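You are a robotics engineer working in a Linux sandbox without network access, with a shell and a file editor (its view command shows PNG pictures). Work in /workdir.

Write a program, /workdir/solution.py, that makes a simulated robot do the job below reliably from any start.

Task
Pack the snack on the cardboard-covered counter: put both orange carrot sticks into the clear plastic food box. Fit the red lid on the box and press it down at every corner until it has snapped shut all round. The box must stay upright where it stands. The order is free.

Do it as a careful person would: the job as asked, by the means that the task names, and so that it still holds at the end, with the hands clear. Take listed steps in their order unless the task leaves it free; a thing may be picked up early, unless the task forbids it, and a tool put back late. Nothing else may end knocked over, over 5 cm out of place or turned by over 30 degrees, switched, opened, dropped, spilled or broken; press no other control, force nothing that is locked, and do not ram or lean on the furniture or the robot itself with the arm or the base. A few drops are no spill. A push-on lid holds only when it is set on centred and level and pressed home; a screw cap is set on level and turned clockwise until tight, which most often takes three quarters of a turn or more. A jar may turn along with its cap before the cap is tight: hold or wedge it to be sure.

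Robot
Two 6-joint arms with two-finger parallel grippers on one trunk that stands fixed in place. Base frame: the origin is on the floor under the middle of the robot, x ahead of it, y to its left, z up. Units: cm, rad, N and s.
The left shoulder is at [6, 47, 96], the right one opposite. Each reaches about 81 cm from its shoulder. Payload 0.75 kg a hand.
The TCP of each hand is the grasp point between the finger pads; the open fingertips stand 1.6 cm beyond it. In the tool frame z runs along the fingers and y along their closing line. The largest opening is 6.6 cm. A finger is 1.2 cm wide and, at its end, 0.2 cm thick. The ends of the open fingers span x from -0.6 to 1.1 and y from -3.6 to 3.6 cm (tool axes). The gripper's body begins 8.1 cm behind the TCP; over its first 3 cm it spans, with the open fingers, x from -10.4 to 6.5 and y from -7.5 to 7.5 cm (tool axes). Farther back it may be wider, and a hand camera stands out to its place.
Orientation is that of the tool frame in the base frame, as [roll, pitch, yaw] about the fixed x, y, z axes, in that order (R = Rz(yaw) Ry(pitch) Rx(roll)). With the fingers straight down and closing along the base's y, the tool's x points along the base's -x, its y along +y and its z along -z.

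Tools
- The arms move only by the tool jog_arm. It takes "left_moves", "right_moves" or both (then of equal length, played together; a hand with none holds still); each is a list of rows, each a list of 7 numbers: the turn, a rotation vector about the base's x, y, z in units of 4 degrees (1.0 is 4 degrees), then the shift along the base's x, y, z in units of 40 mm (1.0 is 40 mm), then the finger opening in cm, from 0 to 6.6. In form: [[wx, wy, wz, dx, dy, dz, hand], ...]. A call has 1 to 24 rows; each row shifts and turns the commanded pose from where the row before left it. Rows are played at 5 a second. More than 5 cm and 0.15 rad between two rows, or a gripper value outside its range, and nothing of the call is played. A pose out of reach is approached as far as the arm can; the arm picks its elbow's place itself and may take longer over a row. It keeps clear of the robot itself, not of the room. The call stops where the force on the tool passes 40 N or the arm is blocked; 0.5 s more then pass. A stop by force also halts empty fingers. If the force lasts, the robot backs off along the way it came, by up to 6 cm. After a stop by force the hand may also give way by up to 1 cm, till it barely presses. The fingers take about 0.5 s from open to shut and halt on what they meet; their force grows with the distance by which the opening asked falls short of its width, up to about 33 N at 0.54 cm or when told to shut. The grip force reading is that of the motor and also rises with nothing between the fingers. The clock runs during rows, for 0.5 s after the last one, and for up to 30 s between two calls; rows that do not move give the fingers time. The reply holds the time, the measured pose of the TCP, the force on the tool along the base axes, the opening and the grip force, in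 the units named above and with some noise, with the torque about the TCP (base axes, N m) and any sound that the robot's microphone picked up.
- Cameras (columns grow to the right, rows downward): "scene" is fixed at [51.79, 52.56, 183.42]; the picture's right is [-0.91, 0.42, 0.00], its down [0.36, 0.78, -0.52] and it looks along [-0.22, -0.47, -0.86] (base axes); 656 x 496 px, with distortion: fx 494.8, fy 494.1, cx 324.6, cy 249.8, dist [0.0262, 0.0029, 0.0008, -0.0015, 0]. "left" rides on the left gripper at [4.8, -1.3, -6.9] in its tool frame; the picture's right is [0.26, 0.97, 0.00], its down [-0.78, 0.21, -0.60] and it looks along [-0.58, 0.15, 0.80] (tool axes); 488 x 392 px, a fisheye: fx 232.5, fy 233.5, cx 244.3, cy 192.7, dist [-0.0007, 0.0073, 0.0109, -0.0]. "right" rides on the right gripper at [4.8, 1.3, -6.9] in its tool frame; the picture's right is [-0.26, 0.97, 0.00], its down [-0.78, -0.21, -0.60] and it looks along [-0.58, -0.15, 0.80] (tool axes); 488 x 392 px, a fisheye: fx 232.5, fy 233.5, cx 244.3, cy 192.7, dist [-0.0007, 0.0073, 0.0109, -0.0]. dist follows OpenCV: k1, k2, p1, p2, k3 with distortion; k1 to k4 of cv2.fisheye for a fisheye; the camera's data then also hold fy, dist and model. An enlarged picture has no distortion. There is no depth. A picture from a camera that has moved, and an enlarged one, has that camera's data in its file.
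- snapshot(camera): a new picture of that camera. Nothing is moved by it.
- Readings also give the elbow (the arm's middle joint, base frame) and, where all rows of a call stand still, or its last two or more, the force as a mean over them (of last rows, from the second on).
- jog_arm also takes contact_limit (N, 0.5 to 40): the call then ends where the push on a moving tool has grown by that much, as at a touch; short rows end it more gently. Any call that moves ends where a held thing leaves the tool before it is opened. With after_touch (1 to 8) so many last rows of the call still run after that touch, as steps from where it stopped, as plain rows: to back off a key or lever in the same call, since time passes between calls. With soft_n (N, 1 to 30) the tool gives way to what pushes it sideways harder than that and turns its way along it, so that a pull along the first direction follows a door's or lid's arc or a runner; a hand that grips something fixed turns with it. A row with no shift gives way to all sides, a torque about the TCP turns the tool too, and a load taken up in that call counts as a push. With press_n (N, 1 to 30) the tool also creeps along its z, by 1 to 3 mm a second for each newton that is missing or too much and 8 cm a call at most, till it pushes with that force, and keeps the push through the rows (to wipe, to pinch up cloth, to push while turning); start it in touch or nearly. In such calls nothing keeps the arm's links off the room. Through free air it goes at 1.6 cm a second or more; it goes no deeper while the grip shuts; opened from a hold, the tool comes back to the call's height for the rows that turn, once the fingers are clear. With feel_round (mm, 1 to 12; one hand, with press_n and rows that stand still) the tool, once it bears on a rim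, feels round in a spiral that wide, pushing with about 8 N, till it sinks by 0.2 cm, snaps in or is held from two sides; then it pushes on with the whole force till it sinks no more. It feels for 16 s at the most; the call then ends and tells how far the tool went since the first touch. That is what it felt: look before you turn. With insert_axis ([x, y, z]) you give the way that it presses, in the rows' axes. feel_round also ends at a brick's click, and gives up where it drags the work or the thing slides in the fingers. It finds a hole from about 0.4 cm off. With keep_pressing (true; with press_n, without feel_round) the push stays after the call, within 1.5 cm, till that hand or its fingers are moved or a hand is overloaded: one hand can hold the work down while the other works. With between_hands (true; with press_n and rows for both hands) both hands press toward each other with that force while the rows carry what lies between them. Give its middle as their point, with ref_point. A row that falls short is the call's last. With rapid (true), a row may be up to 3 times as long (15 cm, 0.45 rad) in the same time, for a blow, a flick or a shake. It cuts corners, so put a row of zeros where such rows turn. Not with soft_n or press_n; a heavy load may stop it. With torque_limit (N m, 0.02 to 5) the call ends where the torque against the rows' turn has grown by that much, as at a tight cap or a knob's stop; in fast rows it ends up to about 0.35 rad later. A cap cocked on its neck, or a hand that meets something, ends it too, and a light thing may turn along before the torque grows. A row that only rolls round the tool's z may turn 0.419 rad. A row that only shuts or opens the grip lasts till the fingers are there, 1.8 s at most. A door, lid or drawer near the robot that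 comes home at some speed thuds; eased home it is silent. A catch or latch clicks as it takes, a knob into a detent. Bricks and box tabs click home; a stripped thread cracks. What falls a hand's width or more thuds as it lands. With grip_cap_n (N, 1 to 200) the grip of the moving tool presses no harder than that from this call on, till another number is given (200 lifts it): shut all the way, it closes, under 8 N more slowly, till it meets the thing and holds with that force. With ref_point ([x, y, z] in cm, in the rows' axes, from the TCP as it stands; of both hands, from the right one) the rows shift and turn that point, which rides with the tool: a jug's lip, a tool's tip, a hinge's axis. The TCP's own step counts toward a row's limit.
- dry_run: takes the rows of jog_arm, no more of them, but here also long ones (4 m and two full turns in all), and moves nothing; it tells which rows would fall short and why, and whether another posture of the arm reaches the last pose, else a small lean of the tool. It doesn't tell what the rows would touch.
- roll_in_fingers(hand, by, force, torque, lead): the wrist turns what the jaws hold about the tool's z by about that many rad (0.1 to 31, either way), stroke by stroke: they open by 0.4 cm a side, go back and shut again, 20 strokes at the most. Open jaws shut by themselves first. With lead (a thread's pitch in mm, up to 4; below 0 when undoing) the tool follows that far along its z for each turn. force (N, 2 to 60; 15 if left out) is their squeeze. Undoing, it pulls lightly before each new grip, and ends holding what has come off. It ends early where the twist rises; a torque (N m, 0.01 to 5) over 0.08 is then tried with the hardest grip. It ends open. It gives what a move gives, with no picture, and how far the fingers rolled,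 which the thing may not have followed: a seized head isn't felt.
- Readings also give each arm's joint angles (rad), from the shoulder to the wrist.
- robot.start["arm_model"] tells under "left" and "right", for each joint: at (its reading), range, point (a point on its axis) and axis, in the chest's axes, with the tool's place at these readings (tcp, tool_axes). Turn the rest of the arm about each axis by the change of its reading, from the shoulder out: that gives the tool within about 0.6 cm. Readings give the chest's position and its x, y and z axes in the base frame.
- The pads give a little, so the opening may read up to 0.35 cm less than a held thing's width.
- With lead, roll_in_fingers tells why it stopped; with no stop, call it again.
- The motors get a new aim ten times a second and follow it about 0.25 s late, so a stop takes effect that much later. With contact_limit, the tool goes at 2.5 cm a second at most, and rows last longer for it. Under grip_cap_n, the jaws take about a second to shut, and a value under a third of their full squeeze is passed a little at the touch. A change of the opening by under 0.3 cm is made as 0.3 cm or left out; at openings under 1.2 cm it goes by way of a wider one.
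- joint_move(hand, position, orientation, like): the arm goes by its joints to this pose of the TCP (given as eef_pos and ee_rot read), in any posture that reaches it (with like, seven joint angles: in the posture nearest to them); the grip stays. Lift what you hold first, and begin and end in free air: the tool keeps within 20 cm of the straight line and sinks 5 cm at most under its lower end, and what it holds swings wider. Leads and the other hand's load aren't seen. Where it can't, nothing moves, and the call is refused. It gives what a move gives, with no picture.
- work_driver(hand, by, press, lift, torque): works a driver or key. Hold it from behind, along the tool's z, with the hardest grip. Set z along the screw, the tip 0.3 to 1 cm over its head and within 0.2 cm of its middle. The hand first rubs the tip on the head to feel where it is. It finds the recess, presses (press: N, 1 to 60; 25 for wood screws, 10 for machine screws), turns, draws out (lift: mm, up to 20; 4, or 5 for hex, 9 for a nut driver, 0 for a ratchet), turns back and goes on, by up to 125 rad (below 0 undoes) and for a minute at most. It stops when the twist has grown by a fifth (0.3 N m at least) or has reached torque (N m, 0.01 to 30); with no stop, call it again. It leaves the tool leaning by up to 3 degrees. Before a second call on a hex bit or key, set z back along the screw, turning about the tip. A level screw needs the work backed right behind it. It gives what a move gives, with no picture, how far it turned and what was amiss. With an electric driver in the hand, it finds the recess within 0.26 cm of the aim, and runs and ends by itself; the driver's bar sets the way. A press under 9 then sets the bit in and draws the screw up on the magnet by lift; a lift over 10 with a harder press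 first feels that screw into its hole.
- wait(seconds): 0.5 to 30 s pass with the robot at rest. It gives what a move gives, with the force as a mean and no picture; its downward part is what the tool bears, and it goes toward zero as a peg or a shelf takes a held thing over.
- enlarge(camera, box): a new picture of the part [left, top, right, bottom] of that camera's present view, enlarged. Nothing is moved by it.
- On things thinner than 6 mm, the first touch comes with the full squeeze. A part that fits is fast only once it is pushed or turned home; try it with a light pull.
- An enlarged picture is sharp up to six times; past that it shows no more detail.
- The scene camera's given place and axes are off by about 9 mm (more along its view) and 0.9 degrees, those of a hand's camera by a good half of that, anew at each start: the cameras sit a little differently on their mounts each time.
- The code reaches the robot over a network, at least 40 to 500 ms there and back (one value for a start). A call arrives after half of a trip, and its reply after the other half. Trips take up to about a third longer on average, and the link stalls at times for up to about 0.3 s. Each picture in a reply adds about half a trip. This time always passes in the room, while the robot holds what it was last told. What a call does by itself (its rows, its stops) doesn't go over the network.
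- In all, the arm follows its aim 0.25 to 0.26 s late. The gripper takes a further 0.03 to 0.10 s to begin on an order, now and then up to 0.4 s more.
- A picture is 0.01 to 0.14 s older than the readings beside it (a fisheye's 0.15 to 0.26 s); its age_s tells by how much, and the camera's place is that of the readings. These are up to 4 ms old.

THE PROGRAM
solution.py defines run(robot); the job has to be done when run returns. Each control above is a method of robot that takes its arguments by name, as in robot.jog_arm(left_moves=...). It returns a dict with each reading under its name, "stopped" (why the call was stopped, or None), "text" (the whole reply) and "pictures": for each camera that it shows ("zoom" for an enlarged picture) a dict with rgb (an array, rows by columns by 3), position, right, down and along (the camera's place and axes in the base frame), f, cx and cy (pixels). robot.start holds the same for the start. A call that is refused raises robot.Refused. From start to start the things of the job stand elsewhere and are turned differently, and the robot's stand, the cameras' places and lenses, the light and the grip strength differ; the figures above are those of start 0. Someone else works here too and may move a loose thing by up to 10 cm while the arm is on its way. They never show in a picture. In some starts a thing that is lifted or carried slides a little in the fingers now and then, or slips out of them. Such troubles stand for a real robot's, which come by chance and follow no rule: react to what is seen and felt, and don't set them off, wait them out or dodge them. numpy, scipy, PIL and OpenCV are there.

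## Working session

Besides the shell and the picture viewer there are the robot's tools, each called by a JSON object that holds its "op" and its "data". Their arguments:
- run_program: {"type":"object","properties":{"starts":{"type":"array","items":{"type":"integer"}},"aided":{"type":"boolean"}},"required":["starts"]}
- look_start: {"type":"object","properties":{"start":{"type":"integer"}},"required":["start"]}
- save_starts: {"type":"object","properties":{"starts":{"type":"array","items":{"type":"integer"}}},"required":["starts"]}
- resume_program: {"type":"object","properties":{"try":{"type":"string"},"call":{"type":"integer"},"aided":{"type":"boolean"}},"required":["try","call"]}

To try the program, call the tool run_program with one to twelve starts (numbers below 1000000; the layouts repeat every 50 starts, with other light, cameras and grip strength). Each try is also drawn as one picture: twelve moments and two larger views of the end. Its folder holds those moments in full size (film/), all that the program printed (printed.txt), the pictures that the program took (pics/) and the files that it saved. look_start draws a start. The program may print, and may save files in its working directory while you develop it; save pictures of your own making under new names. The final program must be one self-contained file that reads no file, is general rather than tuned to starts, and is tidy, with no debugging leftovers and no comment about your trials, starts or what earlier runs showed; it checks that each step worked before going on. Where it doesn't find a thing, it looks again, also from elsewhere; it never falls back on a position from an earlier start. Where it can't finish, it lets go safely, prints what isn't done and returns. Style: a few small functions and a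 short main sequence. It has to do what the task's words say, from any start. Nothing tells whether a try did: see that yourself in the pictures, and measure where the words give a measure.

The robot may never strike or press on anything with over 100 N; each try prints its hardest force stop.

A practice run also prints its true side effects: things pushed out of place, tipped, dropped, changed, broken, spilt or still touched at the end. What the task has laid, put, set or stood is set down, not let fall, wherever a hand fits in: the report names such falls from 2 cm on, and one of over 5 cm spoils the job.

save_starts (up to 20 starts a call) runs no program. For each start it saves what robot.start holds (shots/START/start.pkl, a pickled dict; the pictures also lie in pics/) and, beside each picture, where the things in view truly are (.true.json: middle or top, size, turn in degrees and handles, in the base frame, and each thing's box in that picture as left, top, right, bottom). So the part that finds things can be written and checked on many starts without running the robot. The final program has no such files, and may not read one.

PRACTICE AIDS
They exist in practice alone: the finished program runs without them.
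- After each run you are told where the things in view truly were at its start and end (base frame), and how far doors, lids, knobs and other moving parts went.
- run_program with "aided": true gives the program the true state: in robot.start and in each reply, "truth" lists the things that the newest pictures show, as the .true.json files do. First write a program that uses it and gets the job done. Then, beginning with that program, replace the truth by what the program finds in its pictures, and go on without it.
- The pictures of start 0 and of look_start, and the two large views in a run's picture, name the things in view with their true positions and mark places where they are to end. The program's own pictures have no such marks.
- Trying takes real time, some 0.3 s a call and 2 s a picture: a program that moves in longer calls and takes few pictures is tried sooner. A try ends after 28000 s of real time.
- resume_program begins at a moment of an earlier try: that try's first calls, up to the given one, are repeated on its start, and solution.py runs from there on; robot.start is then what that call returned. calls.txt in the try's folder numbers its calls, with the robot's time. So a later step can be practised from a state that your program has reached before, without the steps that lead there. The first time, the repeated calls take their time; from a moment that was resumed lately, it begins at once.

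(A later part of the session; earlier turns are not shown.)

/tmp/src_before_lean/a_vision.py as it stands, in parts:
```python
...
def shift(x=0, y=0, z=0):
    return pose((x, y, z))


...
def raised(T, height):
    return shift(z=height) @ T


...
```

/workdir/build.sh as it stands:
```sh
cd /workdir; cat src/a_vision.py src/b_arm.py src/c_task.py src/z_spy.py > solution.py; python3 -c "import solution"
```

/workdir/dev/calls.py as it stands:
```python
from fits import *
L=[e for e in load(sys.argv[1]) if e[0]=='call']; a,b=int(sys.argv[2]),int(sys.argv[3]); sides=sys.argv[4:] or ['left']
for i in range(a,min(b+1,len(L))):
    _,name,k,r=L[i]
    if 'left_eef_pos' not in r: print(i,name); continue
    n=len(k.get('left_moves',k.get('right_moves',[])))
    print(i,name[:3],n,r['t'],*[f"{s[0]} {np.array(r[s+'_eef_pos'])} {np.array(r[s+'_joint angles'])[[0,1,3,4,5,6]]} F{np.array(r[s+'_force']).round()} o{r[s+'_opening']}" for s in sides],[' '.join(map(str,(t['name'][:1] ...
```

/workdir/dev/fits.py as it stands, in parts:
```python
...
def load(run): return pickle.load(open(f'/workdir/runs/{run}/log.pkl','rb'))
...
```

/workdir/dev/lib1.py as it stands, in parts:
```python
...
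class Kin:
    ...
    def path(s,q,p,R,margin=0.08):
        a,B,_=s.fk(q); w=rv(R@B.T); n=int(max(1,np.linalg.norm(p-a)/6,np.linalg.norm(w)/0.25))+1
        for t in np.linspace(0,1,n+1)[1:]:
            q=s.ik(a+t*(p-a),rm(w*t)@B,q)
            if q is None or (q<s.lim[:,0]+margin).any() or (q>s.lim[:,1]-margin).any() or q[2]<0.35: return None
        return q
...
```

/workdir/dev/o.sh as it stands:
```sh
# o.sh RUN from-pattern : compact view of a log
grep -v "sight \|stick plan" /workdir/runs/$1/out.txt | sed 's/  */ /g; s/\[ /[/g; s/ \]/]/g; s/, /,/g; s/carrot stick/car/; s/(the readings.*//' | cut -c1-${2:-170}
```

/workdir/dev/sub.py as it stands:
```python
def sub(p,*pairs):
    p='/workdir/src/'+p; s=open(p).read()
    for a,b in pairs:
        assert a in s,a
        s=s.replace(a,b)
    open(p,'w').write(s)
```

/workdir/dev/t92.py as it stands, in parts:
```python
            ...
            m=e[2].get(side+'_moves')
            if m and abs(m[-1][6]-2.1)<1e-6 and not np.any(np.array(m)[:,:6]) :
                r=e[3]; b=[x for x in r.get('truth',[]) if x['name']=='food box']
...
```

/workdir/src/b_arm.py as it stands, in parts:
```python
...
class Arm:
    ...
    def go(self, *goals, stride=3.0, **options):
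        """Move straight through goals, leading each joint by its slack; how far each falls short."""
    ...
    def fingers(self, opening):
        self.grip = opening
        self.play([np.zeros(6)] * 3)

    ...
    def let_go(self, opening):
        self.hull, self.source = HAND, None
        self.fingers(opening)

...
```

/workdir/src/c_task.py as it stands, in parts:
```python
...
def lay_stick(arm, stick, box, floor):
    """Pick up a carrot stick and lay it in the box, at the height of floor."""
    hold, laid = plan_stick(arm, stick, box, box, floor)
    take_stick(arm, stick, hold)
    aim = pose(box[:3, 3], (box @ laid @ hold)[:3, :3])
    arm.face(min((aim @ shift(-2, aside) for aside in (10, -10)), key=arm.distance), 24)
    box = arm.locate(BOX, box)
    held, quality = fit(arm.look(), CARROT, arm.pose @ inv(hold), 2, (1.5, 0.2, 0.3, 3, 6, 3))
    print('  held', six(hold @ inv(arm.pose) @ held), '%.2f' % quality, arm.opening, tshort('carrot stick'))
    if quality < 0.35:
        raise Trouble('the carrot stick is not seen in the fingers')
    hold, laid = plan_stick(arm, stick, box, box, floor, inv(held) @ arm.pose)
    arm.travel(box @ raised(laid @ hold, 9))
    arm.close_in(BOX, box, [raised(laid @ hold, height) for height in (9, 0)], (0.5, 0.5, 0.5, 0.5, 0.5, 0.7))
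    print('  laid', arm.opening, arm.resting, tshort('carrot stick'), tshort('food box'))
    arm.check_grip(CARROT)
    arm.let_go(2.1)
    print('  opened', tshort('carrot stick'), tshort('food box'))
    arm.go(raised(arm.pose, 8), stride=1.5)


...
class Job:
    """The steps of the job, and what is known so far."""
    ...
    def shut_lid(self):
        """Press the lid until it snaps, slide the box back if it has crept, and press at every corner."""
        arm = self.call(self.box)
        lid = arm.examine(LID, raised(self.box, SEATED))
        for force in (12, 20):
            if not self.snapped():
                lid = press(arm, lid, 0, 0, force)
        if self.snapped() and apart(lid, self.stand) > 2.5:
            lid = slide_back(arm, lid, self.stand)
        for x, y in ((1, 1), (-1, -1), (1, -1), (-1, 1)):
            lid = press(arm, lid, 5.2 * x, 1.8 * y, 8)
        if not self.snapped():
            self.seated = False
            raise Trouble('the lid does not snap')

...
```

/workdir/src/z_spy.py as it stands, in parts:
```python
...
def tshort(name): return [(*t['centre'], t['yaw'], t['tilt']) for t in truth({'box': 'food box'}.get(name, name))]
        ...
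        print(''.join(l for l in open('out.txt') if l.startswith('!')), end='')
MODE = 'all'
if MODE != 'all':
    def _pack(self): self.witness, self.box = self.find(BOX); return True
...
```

```bash
cd /workdir; python3 dev/t90.py 10 | grep -E "start(2|63|13|52|102|113) " | cut -c1-220; sh dev/o.sh 050_start127 | head -24 | cut -c1-220
```

```text
017_start2 50 l o 2.08 ff 0.1 [ 0.07 -1.44 -2.95] z [-0.44 -0.4  -0.81] y [ 0.06  0.88 -0.47] in [-0.1  0.7  0. ] 1.0 op [-0.3  0.2  0. ] up [0. 0. 0.]
017_start2 134 l o 2.05 ff 0.1 [ 1.95 -0.51 -1.32] z [-0.42 -0.34 -0.84] y [-0.27 -0.84  0.47] in [ 0.2 -0.2  0. ] 1.0 op [-0.1  0.2  0.4] up [-0.2  0.3 -0.4]
018_start2 50 l o 1.98 ff 0.1 [ 0.03 -1.2  -2.9 ] z [-0.5  -0.4  -0.77] y [ 0.04  0.88 -0.48] in [0.3 0.9 0.1] 5.0 op [-0.5  0.5  0.3] up [ 0.   0.3 -0.4]
018_start2 99 l o 2.06 ff 0.0 [ 3.08 -0.47 -0.62] z [-0.25 -0.48 -0.84] y [-0.42 -0.73  0.54] in [-0.3 -0.4  0. ] -1.0 op [-0.1 -0.1  0.1] up [-0.2  0.1 -0.1]
019_start13 88 r o 2.08 ff 0.1 [ 0.4  -0.23 -3.75] z [ 0.23 -0.05 -0.97] y [ 0.06  1.   -0.04] in [0.4 0.3 0. ] 0.0 op [-0.3 -0.1  0. ] up [0. 0. 0.]
019_start13 175 r o 2.08 ff 0.0 [-2.18  0.02 -2.88] z [ 0.05  0.03 -1.  ] y [0.01 1.   0.03] in [0. 0. 0.] 0.0 op [0. 0. 0.] up [-0.1  0.   0. ]
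019_start2 85 r o 2.09 ff 0.1 [-0.02 -0.04 -3.9 ] z [ 0.23 -0.08 -0.97] y [-0.08  0.99 -0.1 ] in [0.3 0.1 0. ] 1.0 op [-0.3  0.   0. ] up [ 0.1 -0.1  0. ]
019_start2 166 r o 2.02 ff 0.1 [-2.27  0.33 -3.05] z [ 0.04 -0.09 -1.  ] y [-0.05  0.99 -0.09] in [0. 0. 0.] 0.0 op [-0.1  0.   0. ] up [ 0.  -0.1  0. ]
020_start13 87 r o 2.08 ff 0.2 [-0.04 -0.1  -3.24] z [ 0.27 -0.01 -0.96] y [ 0.    1.   -0.01] in [-0.2 -0.3  0. ] 2.0 op [0. 0. 0.] up [0. 0. 0.]
020_start13 176 r o 2.08 ff 0.1 [-2.26 -0.21 -2.96] z [ 0.07  0.05 -1.  ] y [0.01 1.   0.05] in [0.1 0.1 0. ] 0.0 op [ 0.  -0.1  0. ] up [0. 0. 0.]
026_start52 84 r o 1.88 ff 0.1 [-0.1  -0.55 -3.93] z [ 0.2  -0.07 -0.98] y [-0.05  1.   -0.08] in [0. 0. 0.] 0.0 op [-0.3  0.   0. ] up [ 0.  -0.1  0. ]
026_start52 170 r o 2.09 ff 0.1 [-2.02  0.33 -3.  ] z [ 0.07 -0.04 -1.  ] y [-0.04  1.   -0.04] in [0. 0. 0.] 0.0 op [0.2 0.  0. ] up [0. 0. 0.]
026_start63 86 r o 2.07 ff 0.0 [-1.4   0.2  -3.74] z [ 0.25  0.04 -0.97] y [0.03 1.   0.05] in [0.2 0.2 0. ] 0.0 op [-0.2 -0.4  0. ] up [-0.3 -0.1  0. ]
026_start63 171 r o 2.07 ff 0.1 [-1.89  0.11 -2.94] z [ 0.03  0.   -1.  ] y [-0.02  1.    0.  ] in [0.1 0.1 0. ] 0.0 op [0. 0. 0.] up [-0.2 -0.2  0. ]
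029_start63 85 r o 2.07 ff 0.2 [-1.59 -0.11 -3.93] z [ 0.14 -0.01 -0.99] y [-0.03  1.   -0.01] in [0. 0. 0.] 0.0 op [0. 0. 0.] up [0. 0. 0.]
029_start63 163 r o 2.07 ff 0.0 [-0.29 -0.28 -2.77] z [ 0.22  0.02 -0.98] y [-0.03  1.    0.01] in [0. 0. 0.] 0.0 op [0. 0. 0.] up [0. 0. 0.]
find box [46.54 -4.23 97.87 0. 0. 85.16] right 3 6.3
 found [47.7 -3.37 96.77 0. 0. 87.79] [(48.0,-3.7,94.5,-95.0,0)] skew [1.9 5.08 0.01]
! sticks seen 0.00 0 26.3
find car [48.92 8.95 92.64 0. 0. 146.77] left 10 29.9
 found [49.84 9.34 92.5 0. 0. 140.66] [(50.7,9.7,92.0,-35.0,0),(47.3,24.0,92.0,85.0,0)] skew [-0.53 -0.2 -0.]
 close car [50.44 9.92 92.22 -0.08 -0.74 142.09] 0.81 [(50.7,9.7,92.0,-35.0,0),(47.3,24.0,92.0,85.0,0)]
 close car [50.62 10.08 92.2 -0.09 -0.86 142.32] 0.85 [(50.7,9.7,92.0,-35.0,0),(47.3,24.0,92.0,85.0,0)]
 gripped 1.09 93.12 [(50.6,9.5,92.1,-34.0,1),(47.3,24.0,92.0,85.0,0)]
 held [0.14 -0.04 -0.16 -0.52 -2.32 0.7] 0.72 1.09 [(33.9,2.9,104.9,-98.0,21),(47.3,24.0,92.0,85.0,0)]
 close box [48.04 -3.34 97.09 -0.04 -0.04 81.75] 0.64 [(48.0,-3.7,94.5,-95.0,0)]
 laid 1.09 False [(49.4,-4.6,93.8,-100.0,30),(47.3,24.0,92.0,85.0,0)] [(48.0,-3.8,94.5,-95.0,0)]
 opened [(49.5,-3.9,92.4,-99.0,0),(47.3,24.0,92.0,85.0,0)] [(47.7,-3.2,94.5,-94.0,0)]
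 >> 50 102.8 ['stopped in row 2 (left hand): the force on the tool passed its limit at 40 N 
! the left arm was stopped: stopped in row 2 (left hand): the force on the tool passed its limit at 40 N 
find box [46.35 -3.61 98.04 0. 0. 86.06] right 53 108.0
 found [47.4 -2.81 96.88 0. 0. 88.97] [(47.7,-3.2,94.5,-94.0,0)] skew [2.01 5.34 0.02]
! sticks seen 0.75 1 126.2
find car [45.33 23.13 92.6 0. 0. 85.58] left 60 129.7
 found [47.37 23.37 92.63 0. 0. 81.49] [(49.5,-3.9,92.4,-99.0,0),(47.3,24.0,92.0,85.0,0)] skew [-0.23 -2.81 0.01]
 close car [47.38 23.73 92.81 -0.1 0.08 81.44] 0.60 [(49.5,-3.9,92.4,-99.0,0),(47.3,24.0,92.0,85.0,0)]
 close car [47.19 23.87 92.83 -0.1 0.06 81.53] 0.58 [(49.5,-3.9,92.4,-99.0,0),(47.3,24.0,92.0,85.0,0)]
 gripped 1.09 93.42 [(49.5,-3.9,92.4,-99.0,0),(47.3,23.9,92.1,85.0,2)]
 held [0.03 0.04 0.04 -0.04 -0.05 0.43] 0.86 1.09 [(49.5,-3.9,92.4,-99.0,0),(33.3,-2.5,106.0,77.0,27)]
 close box [47.69 -2.9 96.94 -0.01 -0.14 83.12] 0.76 [(47.7,-3.2,94.5,-94.0,0)]
```

```bash
cd /workdir; python3 dev/calls.py 050_start127 36 54 left | cut -c1-250; for r in 017_start2 029_start63; do grep -E "^!|>>" runs/$r/out.txt | head -12 | cut -c1-200; done; python3 - <<'E'
import pickle,numpy as np
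for run in ('017_start2','029_start63'):
    L=[e for e in pickle.load(open(f'/workdir/runs/{run}/log.pkl','rb')) if e[0]=='call']
    last=None
    for i,e in enumerate(L):
        b=[x for x in e[3].get('truth',[]) if x['name']=='food box']
        if b:
            c=np.array(b[0]['centre'])
            if last is not None and np.linalg.norm(c-last)>1.5: print(run,i,e[1],last,c,e[3].get('right_eef_pos'),e[3].get('right_opening'),e[3].get('left_eef_pos'))
            last=c
E
```

```text
36 snapshot
37 jog 7 85.5 l [ 48.4   -1.81 104.58] [ 0.87  0.7   0.67 -0.06  1.16 -1.1 ] F[ 2. -4.  9.] o1.09 ['f 48.0 -3.7 94.5 -95 0', 'l 36.0 -27.0 93.3 -90 0'] 
38 jog 3 86.8 l [ 48.62  -1.63 103.7 ] [ 0.87  0.72  0.65 -0.07  1.19 -1.1 ] F[-18.  20.  -7.] o1.09 ['f 48.0 -3.7 94.5 -95 0', 'l 36.0 -27.0 93.3 -90 0'] 
39 jog 2 87.8 l [ 48.67  -1.84 104.15] [ 0.87  0.72  0.64 -0.06  1.18 -1.1 ] F[-12.  14. -10.] o1.09 ['f 48.0 -3.7 94.5 -95 0', 'l 36.0 -27.0 93.3 -90 0'] 
40 jog 2 88.9 l [ 48.54  -1.64 103.96] [ 0.87  0.72  0.65 -0.07  1.19 -1.09] F[ 0.  1. -4.] o1.09 ['f 48.0 -3.7 94.5 -95 0', 'l 36.0 -27.0 93.3 -90 0'] 
41 jog 2 90.0 l [ 48.49  -1.73 104.03] [ 0.87  0.72  0.64 -0.07  1.19 -1.1 ] F[-12.  14. -12.] o1.09 ['f 48.0 -3.7 94.5 -95 0', 'l 36.0 -27.0 93.3 -90 0'] 
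42 wai 0 91.1 l [ 48.45  -1.73 104.11] [ 0.87  0.72  0.64 -0.07  1.2  -1.1 ] F[-11.  12. -11.] o1.09 ['f 48.0 -3.7 94.5 -95 0', 'l 36.0 -27.0 93.3 -90 0'] 
43 snapshot
44 jog 9 94.0 l [49.37 -1.03 95.63] [ 0.85  0.78  0.79 -0.05  1.08 -1.11] F[ 5. -7. 10.] o1.09 ['f 48.0 -3.7 94.5 -95 0', 'l 36.0 -27.0 93.3 -90 0'] 
45 jog 2 95.0 l [49.48 -1.04 95.42] [ 0.85  0.8   0.75 -0.05  1.11 -1.11] F[-16.  19.  -1.] o1.09 ['f 48.0 -3.7 94.5 -95 0', 'l 36.0 -27.0 93.3 -90 0'] 
46 jog 2 96.2 l [49.49 -1.1  95.43] [ 0.85  0.8   0.75 -0.06  1.11 -1.11] F[ 14. -15.   6.] o1.09 ['f 48.0 -3.7 94.5 -95 0', 'l 36.0 -27.0 93.3 -90 0'] 
47 jog 2 97.2 l [49.51 -1.13 95.41] [ 0.85  0.8   0.76 -0.06  1.11 -1.11] F[ 20. -23.   7.] o1.09 ['f 48.0 -3.8 94.5 -95 0', 'l 36.0 -27.0 93.3 -90 0'] 
48 jog 3 98.7 l [49.46 -1.05 95.15] [ 0.85  0.8   0.76 -0.06  1.1  -1.12] F[ 4. -6. -1.] o2.07 ['f 47.7 -3.2 94.5 -94 0', 'l 36.0 -27.0 93.3 -90 0'] 
49 jog 7 100.9 l [ 49.61  -1.22 102.27] [ 0.85  0.77  0.61 -0.06  1.22 -1.13] F[ 22. -25.   6.] o2.07 ['f 47.7 -3.2 94.5 -94 0', 'l 36.0 -27.0 93.3 -90 0'] 
50 jog 2 102.8 l [ 49.51  -1.01 101.03] [ 0.85  0.76  0.66 -0.06  1.19 -1.13] F[-18.  22.  -9.] o2.07 ['f 47.7 -3.2 94.5 -94 0', 'l 36.0 -27.0 93.3 -90 0'] stopped in row 2 (left hand): the force on the tool passed its limit at 40 N (the readings are
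51 jog 2 103.9 l [ 49.61  -1.16 102.34] [ 0.85  0.76  0.63 -0.06  1.2  -1.13] F[ 10. -10.  -3.] o2.07 ['f 47.7 -3.2 94.5 -94 0', 'l 36.0 -27.0 93.3 -90 0'] 
52 jog 17 108.0 l [ 19.85  47.03 116.35] [ 0.16 -0.82  1.88 -0.12  1.81  0.11] F[ 3. -4. -9.] o6.6 ['f 47.7 -3.2 94.5 -94 0', 'l 36.0 -27.0 93.3 -90 0'] 
53 snapshot
54 jog 13 117.7 l [ 19.75  47.07 116.59] [ 0.16 -0.82  1.87 -0.12  1.81  0.11] F[ 3. -1. -1.] o6.6 ['f 47.7 -3.2 94.5 -94 0', 'l 36.0 -27.0 93.3 -90 0'] 
! sticks seen 0.00 0 33.0
! sticks seen 0.91 1 121.5
! the carrot stick is not held properly 81 160.3
! sticks seen 0.94 1 185.0
! sticks seen 2.12 2 273.2
   >> 202 347.9 ['stopped in row 2 (right hand): the force on the tool passed its limit at 44 N (the readings are from after the stop); the commanded pose is now the measured one']
! the right arm was stopped: stopped in row 2 (right hand): the force on the tool passed its limit at 44 N (the readings are from after the stop); the commanded pose is now the measured one 202 347.9
   >> 274 439.5 ['stopped in row 2 (right hand): the force on the tool passed its limit at 40 N (the readings are from after the stop); the commanded pose is now the measured one']
! the right arm was stopped: stopped in row 2 (right hand): the force on the tool passed its limit at 40 N (the readings are from after the stop); the commanded pose is now the measured one 274 439.5
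   >> 278 447.9 ['stopped in row 4 (right hand): the force on the tool passed its limit at 40 N (the readings are from after the stop); the commanded pose is now the measured one']
! the right arm was stopped: stopped in row 4 (right hand): the force on the tool passed its limit at 40 N (the readings are from after the stop); the commanded pose is now the measured one
   >> 280 450.8 ['stopped in row 4 (right hand): the force on the tool passed its limit at 40 N (the readings are from after the stop); the commanded pose is now the measured one']
! sticks seen 0.00 0 37.6
! sticks seen 0.00 0 111.4
! sticks seen 0.83 1 185.9
! sticks seen 0.84 1 265.6
! sticks seen 1.13 2 328.8
! the lid does not snap 249 445.1
! the lid did not sit right 271 479.8
   >> 273 485.5 ['heard: snap']
   >> 274 487.0 ['stopped in row 4 (right hand): the force on the tool passed its limit at 42 N (the readings are from after the stop); the commanded pose is now the measured one']
! the right arm was stopped: stopped in row 4 (right hand): the force on the tool passed its limit at 42 N (the readings are from after the stop); the commanded pose is now the measured one
! the right camera does not find the box
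! the right camera does not find the box
017_start2 276 jog_arm [47.4 -6.7 94.6] [46.9 -6.6 97. ] [41.96, -5.37, 102.68] 1.93 [19.58, 46.93, 115.85]
017_start2 277 jog_arm [46.9 -6.6 97. ] [ 36.9 -26.8  94.5] [31.59, -25.98, 99.66] 1.91 [19.56, 46.93, 115.83]
017_start2 279 jog_arm [ 37.  -26.7  94.5] [ 36.5 -26.6  97.5] [31.6, -26.14, 103.27] 1.93 [19.56, 46.96, 115.83]
017_start2 280 jog_arm [ 36.5 -26.6  97.5] [ 36.9 -26.3  94.6] [31.52, -25.43, 99.7] 1.93 [19.57, 46.96, 115.84]
017_start2 281 jog_arm [ 36.9 -26.3  94.6] [ 36.1 -26.2  97.4] [31.31, -25.57, 103.26] 1.93 [19.57, 46.96, 115.84]
017_start2 282 jog_arm [ 36.1 -26.2  97.4] [ 31.9 -25.9  94.5] [20.4, -46.48, 114.29] 6.6 [19.58, 46.96, 115.85]
029_start63 271 jog_arm [ 48.2 -10.4  94.7] [ 48.  -10.4  98. ] [45.41, -14.56, 102.33] 1.92 [18.93, 47.07, 116.18]
029_start63 272 jog_arm [ 48.  -10.4  98. ] [ 48.2 -10.3 100.6] [45.57, -14.44, 104.88] 1.92 [18.93, 47.07, 116.18]
029_start63 273 jog_arm [ 48.2 -10.3 100.6] [ 41.3 -28.4  94.5] [36.27, -27.02, 98.19] 1.92 [18.92, 47.07, 116.18]
```

```bash
cd /workdir; for r in runs/0{37,42,43,47,50}_*; do echo "$(basename $r): $(grep -E '^!' $r/out.txt | grep -vE 'sticks seen|snapped True|! end' | cut -c3-70 | tr '\n' ';' | cut -c1-330)"; done | grep -v ': $'
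```

```text
037_start102: the right arm was stopped: stopped in row 3 (right hand): the held t;the right camera does not find the lid;the lid is not held properly 67 147.7;the lid is not held properly 100 219.5;the lid is not held properly 134 293.7;the right arm was stopped: stopped in row 3 (right hand): the held t;
037_start105: the right arm was stopped: stopped in row 4 (right hand): the held t;rubbed [-0.41 -0.76  1.35 -2.94  2.94  0.68] true [-0.09 -0.04  1.2 ;rubbed [-1.01 -1.14  1.06 -0.16  0.06  1.1 ] true [0.06 0.13 0.9 ] 0;
037_start107: the lid is not held properly 34 69.9;the right arm was stopped: stopped in row 3 (right hand): the held t;the right arm was stopped: stopped in row 7 (right hand): the held t;rubbed [-0.4  -0.82  0.88 -0.76  0.18  1.23] true [ 0.1  -0.01  0.9 ;
037_start115: rubbed [-0.5  -0.97  1.32 -3.52 -2.53  1.11] true [0.1  0.01 1.2 ] 0;rubbed [ 0.19 -1.6   0.93 -0.73  0.18  1.15] true [0.  0.  0.9] 0 ti;
037_start118: the lid is not held properly 33 62.4;the right arm was stopped: stopped in row 3 (right hand): the held t;the lid has caught on the box 87 142.6;
037_start121: rubbed [ 0.61 -1.03  0.9   0.7  -0.51  0.82] true [ 0.  -0.   0.9] -;
042_start104: rubbed [ 0.74 -0.96  1.13 -0.1  -0.37 -0.61] true [-0.14  0.04  0.9 ;
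042_start106: the carrot stick is not held properly 33 62.2;the carrot stick is not held properly 108 196.2;the carrot stick is not held properly 133 240.7;the lid has caught on the box 240 416.1;the lid is no longer where it was 315 543.4;the lid is no longer where it was 326 561.8;the lid is no longer where it was 335 577.6;the lid is no lo
042_start108: rubbed [ 0.33 -0.96  0.93  0.29 -0.05  1.59] true [-0.   0.   0.9] 0;
042_start110: the right camera does not find the carrot stick;rubbed [-0.47 -0.96  0.88 -0.52  0.32  0.18] true [-0.1 -0.1  0.9] 0;
042_start112: the left camera does not find the box 100 203.9;the left camera does not find the box 112 241.3;
042_start114: the right arm was stopped: stopped in row 3 (right hand): the force ;the lid is no longer where it was 150 267.9;the right arm was stopped: stopped in row 4 (right hand): the force ;the right arm was stopped: stopped in row 3 (right hand): the force ;the left camera does not find the box 192 358.6;the lid is no longer where it w
042_start116: the left arm was stopped: stopped in row 2 (left hand): the force on;rubbed [ 0.35 -0.71  1.47 -8.55  0.65  0.43] true [ 0.05 -0.22  1.4 ;rubbed [ 0.11 -1.48  1.31 -2.31 -2.    0.53] true [ 0.1  -0.02  1.2 ;rubbed [ 0.37 -1.62  0.95  0.52  0.7   0.55] true [-0.   0.   0.9] -;
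042_start122: the left camera does not find the carrot stick;the carrot stick is no longer where it was 23 55.9;the carrot stick is no longer where it was 41 96.3;the carrot stick is no longer where it was 59 140.2;the carrot stick is no longer where it was 77 180.2;the carrot stick is no longer where it was 95 220.4;the carrot stick is no lo
042_start124: rubbed [-0.04 -1.23  1.17  0.3   0.11 -2.78] true [0.08 0.06 0.9 ] 0;
043_start109: rubbed [ 0.75 -0.32  1.71  7.02 -1.05  0.79] true [-0.   -1.17  1.3 ;rubbed [ 0.86  0.29  1.7   6.49 -1.08  1.44] true [ 0.01 -0.85  1.3 ;rubbed [ 1.3   1.23  1.64  6.41 -0.71  0.89] true [-0.05 -0.73  1.3 ;rubbed [ 1.73  1.96  1.59  6.15 -0.77  0.76] true [ 0.04 -0.76  1.3 ;the lid does not sit level on the box 205 378.5;the li
043_start114: the lid has caught on the box 150 272.5;the right arm was stopped: stopped in row 4 (right hand): the held t;rubbed [ 0.54 -0.73  1.8   5.4   4.19  1.17] true [-0.14  0.42  2.1 ;rubbed [0.16 0.1  2.21 6.89 4.2  1.29] true [-0.21  0.35  2.1 ] -8 t;rubbed [-0.1   0.59  2.18  6.78  4.22  1.31] true [-0.21  0.35  2.1 ;rubbed [-0.6  
043_start117: rubbed [ -0.42  -3.06   1.48 -10.23   0.08   0.09] true [-0.07 -0.8 ;rubbed [ -0.16  -3.73   1.49 -10.07   0.11  -0.11] true [-0.06 -0.7 ;rubbed [ 0.06 -4.52  1.5  -9.8   0.13 -0.41] true [-0.05 -0.6   1.4 ;rubbed [  0.19  -5.12   1.51 -10.01  -0.01  -0.97] true [ 0.06 -0.61;the lid does not sit level on the box 197 345.4;the le
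043_start120: rubbed [ -0.06  -3.5    1.49 -10.7   -0.02  11.17] true [0.06 1.3  1;rubbed [ -0.1   -3.51   1.48 -10.68  -0.07  11.13] true [-0.03  1.26;rubbed [ -0.09  -3.61   1.48 -10.45   0.09  11.74] true [-0.    1.17;rubbed [ -0.01  -4.16   1.49 -10.27   0.06  12.05] true [0.03 1.08 1;the lid does not sit level on the box 207 339.5;the li
043_start122: the lid is not held properly 142 271.3;the right arm was stopped: stopped in row 3 (right hand): the held t;the right arm was stopped: stopped in row 4 (right hand): the force ;the right arm was stopped: stopped in row 8 (right hand): the held t;the right arm finds no way to turn the lid over 237 462.5;the right arm finds no way
043_start123: rubbed [-0.33 -0.86  0.76  0.64 -0.59 -0.52] true [ 0.07 -0.07  0.9 ;
043_start125: rubbed [ 0.61 -1.31  1.45 -8.86 -1.02 -1.68] true [-0.05  0.41  1.4 ;rubbed [ 0.6  -1.35  1.45 -8.84 -1.04 -1.63] true [-0.05  0.41  1.4 ;rubbed [ 0.6  -1.4   1.46 -8.83 -1.05 -1.64] true [-0.01  0.32  1.4 ;rubbed [ 0.59 -1.44  1.46 -8.75 -1.02 -1.67] true [0.08 0.35 1.4 ] 0;the lid does not sit level on the box 205 313.5;the li
047_start117: rubbed [-0.13 -1.69  1.47 -9.13  0.06 -2.52] true [-0.02 -0.3   1.4 ;rubbed [ 0.04 -2.19  1.47 -9.03  0.09 -2.61] true [-0.02 -0.3   1.4 ;rubbed [ 0.16 -3.16  1.41 -6.41  1.27 -2.84] true [-0.01 -0.1   1.3 ;the lid does not sit level on the box 107 167.7;the lid did not sit right 131 207.9;
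047_start120: the lid has caught on the box 71 114.3;the lid is not held properly 124 221.7;
050_start127: the left arm was stopped: stopped in row 2 (left hand): the force on;
050_start133: the right camera does not find the box;the right camera does not find the box;the right camera does not find the box;the right camera does not find the box;the right camera does not find the box;the left camera does not find the box;the left camera does not find the box;the left camera does not find the box;the right camera does
050_start135: the right arm was stopped: stopped in row 4 (right hand): the held t;rubbed [-0.29 -0.68  1.58 -8.68  0.16 -0.56] true [0.03 0.3  1.4 ] 0;rubbed [-0.3  -0.74  1.59 -8.7   0.19 -0.5 ] true [0.03 0.3  1.4 ] 0;rubbed [-0.29 -0.8   1.57 -8.69  0.16 -0.49] true [0.02 0.2  1.4 ] 0;the lid does not sit level on the box 236 416.0;the li
```

```bash
cd /workdir; for r in runs/0{37,42,43,47,50}_*; do echo -n "$(basename $r | sed s/_start/:/)=$(grep -E 'pressed 0 0|heard: snap|rubbed|does not snap' $r/out.txt | sed -E 's/.*pressed 0 0.*/p/; s/.*heard: snap.*/S/; s/.*rubbed.*/r/; s/.*does not snap.*/N/' | tr -d '\n' | sed 's/pr//g') "; done; echo; grep -h -A1 "heard: snap" runs/050_*/out.txt | grep pressed | cut -c1-120
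```

```text
037:102=Sp 037:103=pS 037:105=pSr 037:107=Sp 037:113=Sp 037:115=pSr 037:118=Sp 037:121=pSr 042:104=pSr 042:106= 042:108=pSr 042:110=pSr 042:112=Sp 042:114= 042:116=pSr 042:119=Sp 042:122= 042:124=pSr 043:106=Sp 043:109=Sp 043:111=Sp 043:114=Sp 043:117= 043:120=Sp 043:122= 043:123=pSr 043:125=pSr 043:126=Sp 047:102=Sp 047:108=Sp 047:109=Sp 047:114=Sp 047:116=Sp 047:117=Sp 047:120=Sp 047:122=Sp 047:124=Sp 047:125=Sp 050:127=Sp 050:128=Sp 050:129=Sp 050:130=Sp 050:131=Sp 050:132=Sp 050:133= 050:134=Sp 050:135=Sp 050:136=Sp 050:137=Sp 050:138=Sp 
  pressed 0 0 [  0.25  -0.31  -0.56 178.65  31.31 138.83] [11.2, 13.1, 20.8] [(46.7, -1.9, 97.4, -94.0, 0)] [(46.7, -1.9
  pressed 0 0 [  -0.06   -0.11   -0.63 -179.     20.48  111.48] [9.3, -13.5, 20.5] [(37.5, 0.4, 97.4, -168.0, 0)] [(37.5
  pressed 0 0 [   0.36    0.3    -0.49 -178.06   18.21 -149.56] [10.8, 12.1, 19.9] [(39.4, -4.3, 97.4, -154.0, 0)] [(39.
  pressed 0 0 [  -0.2    -0.04   -0.68 -179.82   28.6     6.56] [10.6, -12.6, 19.0] [(42.1, 0.5, 97.4, -56.0, 0)] [(42.1
  pressed 0 0 [  -0.2     0.17   -0.62 -179.04   18.06  -45.3 ] [7.9, -11.1, 17.9] [(38.8, 1.5, 97.4, -9.0, 0)] [(38.8, 
  pressed 0 0 [   0.13   -0.15   -0.64  179.08   28.31 -177.25] [9.2, 11.8, 20.4] [(42.2, 0.1, 97.4, -132.0, 0)] [(42.2,
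  pressed 0 0 [   0.06    0.02   -0.62 -178.5    24.73  155.65] [8.8, 12.6, 20.3] [(39.7, 0.3, 97.4, -97.0, 0)] [(39.7, 
  pressed 0 0 [  -0.18   -0.11   -0.61 -178.55   15.16   39.81] [7.7, -7.8, 20.6] [(43.5, 9.6, 97.4, -84.0, 0)] [(43.5, 
  pressed 0 0 [   0.06   -0.18   -0.59 -177.65   22.6   106.43] [6.9, 9.8, 19.1] [(39.7, -2.8, 97.4, -50.0, 0)] [(39.7, 
  pressed 0 0 [   0.43    0.23   -0.54 -178.57   24.49 -159.75] [8.8, 12.0, 19.7] [(41.8, -1.1, 97.4, -145.0, 0)] [(41.8
  pressed 0 0 [   0.07   -0.5    -0.56 -178.92   23.05   90.8 ] [7.6, -10.5, 19.5] [(40.0, 0.6, 97.4, -142.0, 0)] [(40.0
```

```bash
cd /workdir; python3 - <<'E'
import sys; sys.path.insert(0,'dev')
from sub import sub
sub('c_task.py',("""    arm.let_go(2.1)
    print('  opened', tshort('carrot stick'), tshort('food box'))
    arm.go(raised(arm.pose, 8), stride=1.5)
""","""    arm.let_go(1.65)
    print('  opened', arm.opening, tshort('carrot stick'), tshort('food box'))
    if arm.opening < 1.55:  # fingers that jam between the walls would lift the box
        arm.fingers(0)
        arm.go(raised(arm.pose, 1))
        arm.fingers(1.65)
        print('! jammed', arm.opening, tshort('carrot stick'), tshort('food box'))
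    arm.go(arm.pose @ shift(z=-10), stride=1.5)
"""),("for force in (12, 20):","for force in (12, 20, 26):"))
sub('z_spy.py',("MODE = 'all'","MODE = 'sticks'"),("if MODE != 'all':","if MODE == 'sticks':\n    Job.close_box = lambda self: True\nelif MODE != 'all':"))
E
sed -i 's/abs(m\[-1\]\[6\]-2.1)<1e-6/m[-1][6] in (2.1,1.65)/' dev/t90.py dev/t92.py
sh build.sh; python3 dev/fake.py 0 | tail -5
```

```text
! sticks seen 0.00 6 205.29999999999785
! sticks seen 0.00 7 238.09999999999656
! Not done: the carrot sticks are not both in the box, and the lid is not on.
! end 302 272.49999999999517
 11.672348022460938
```

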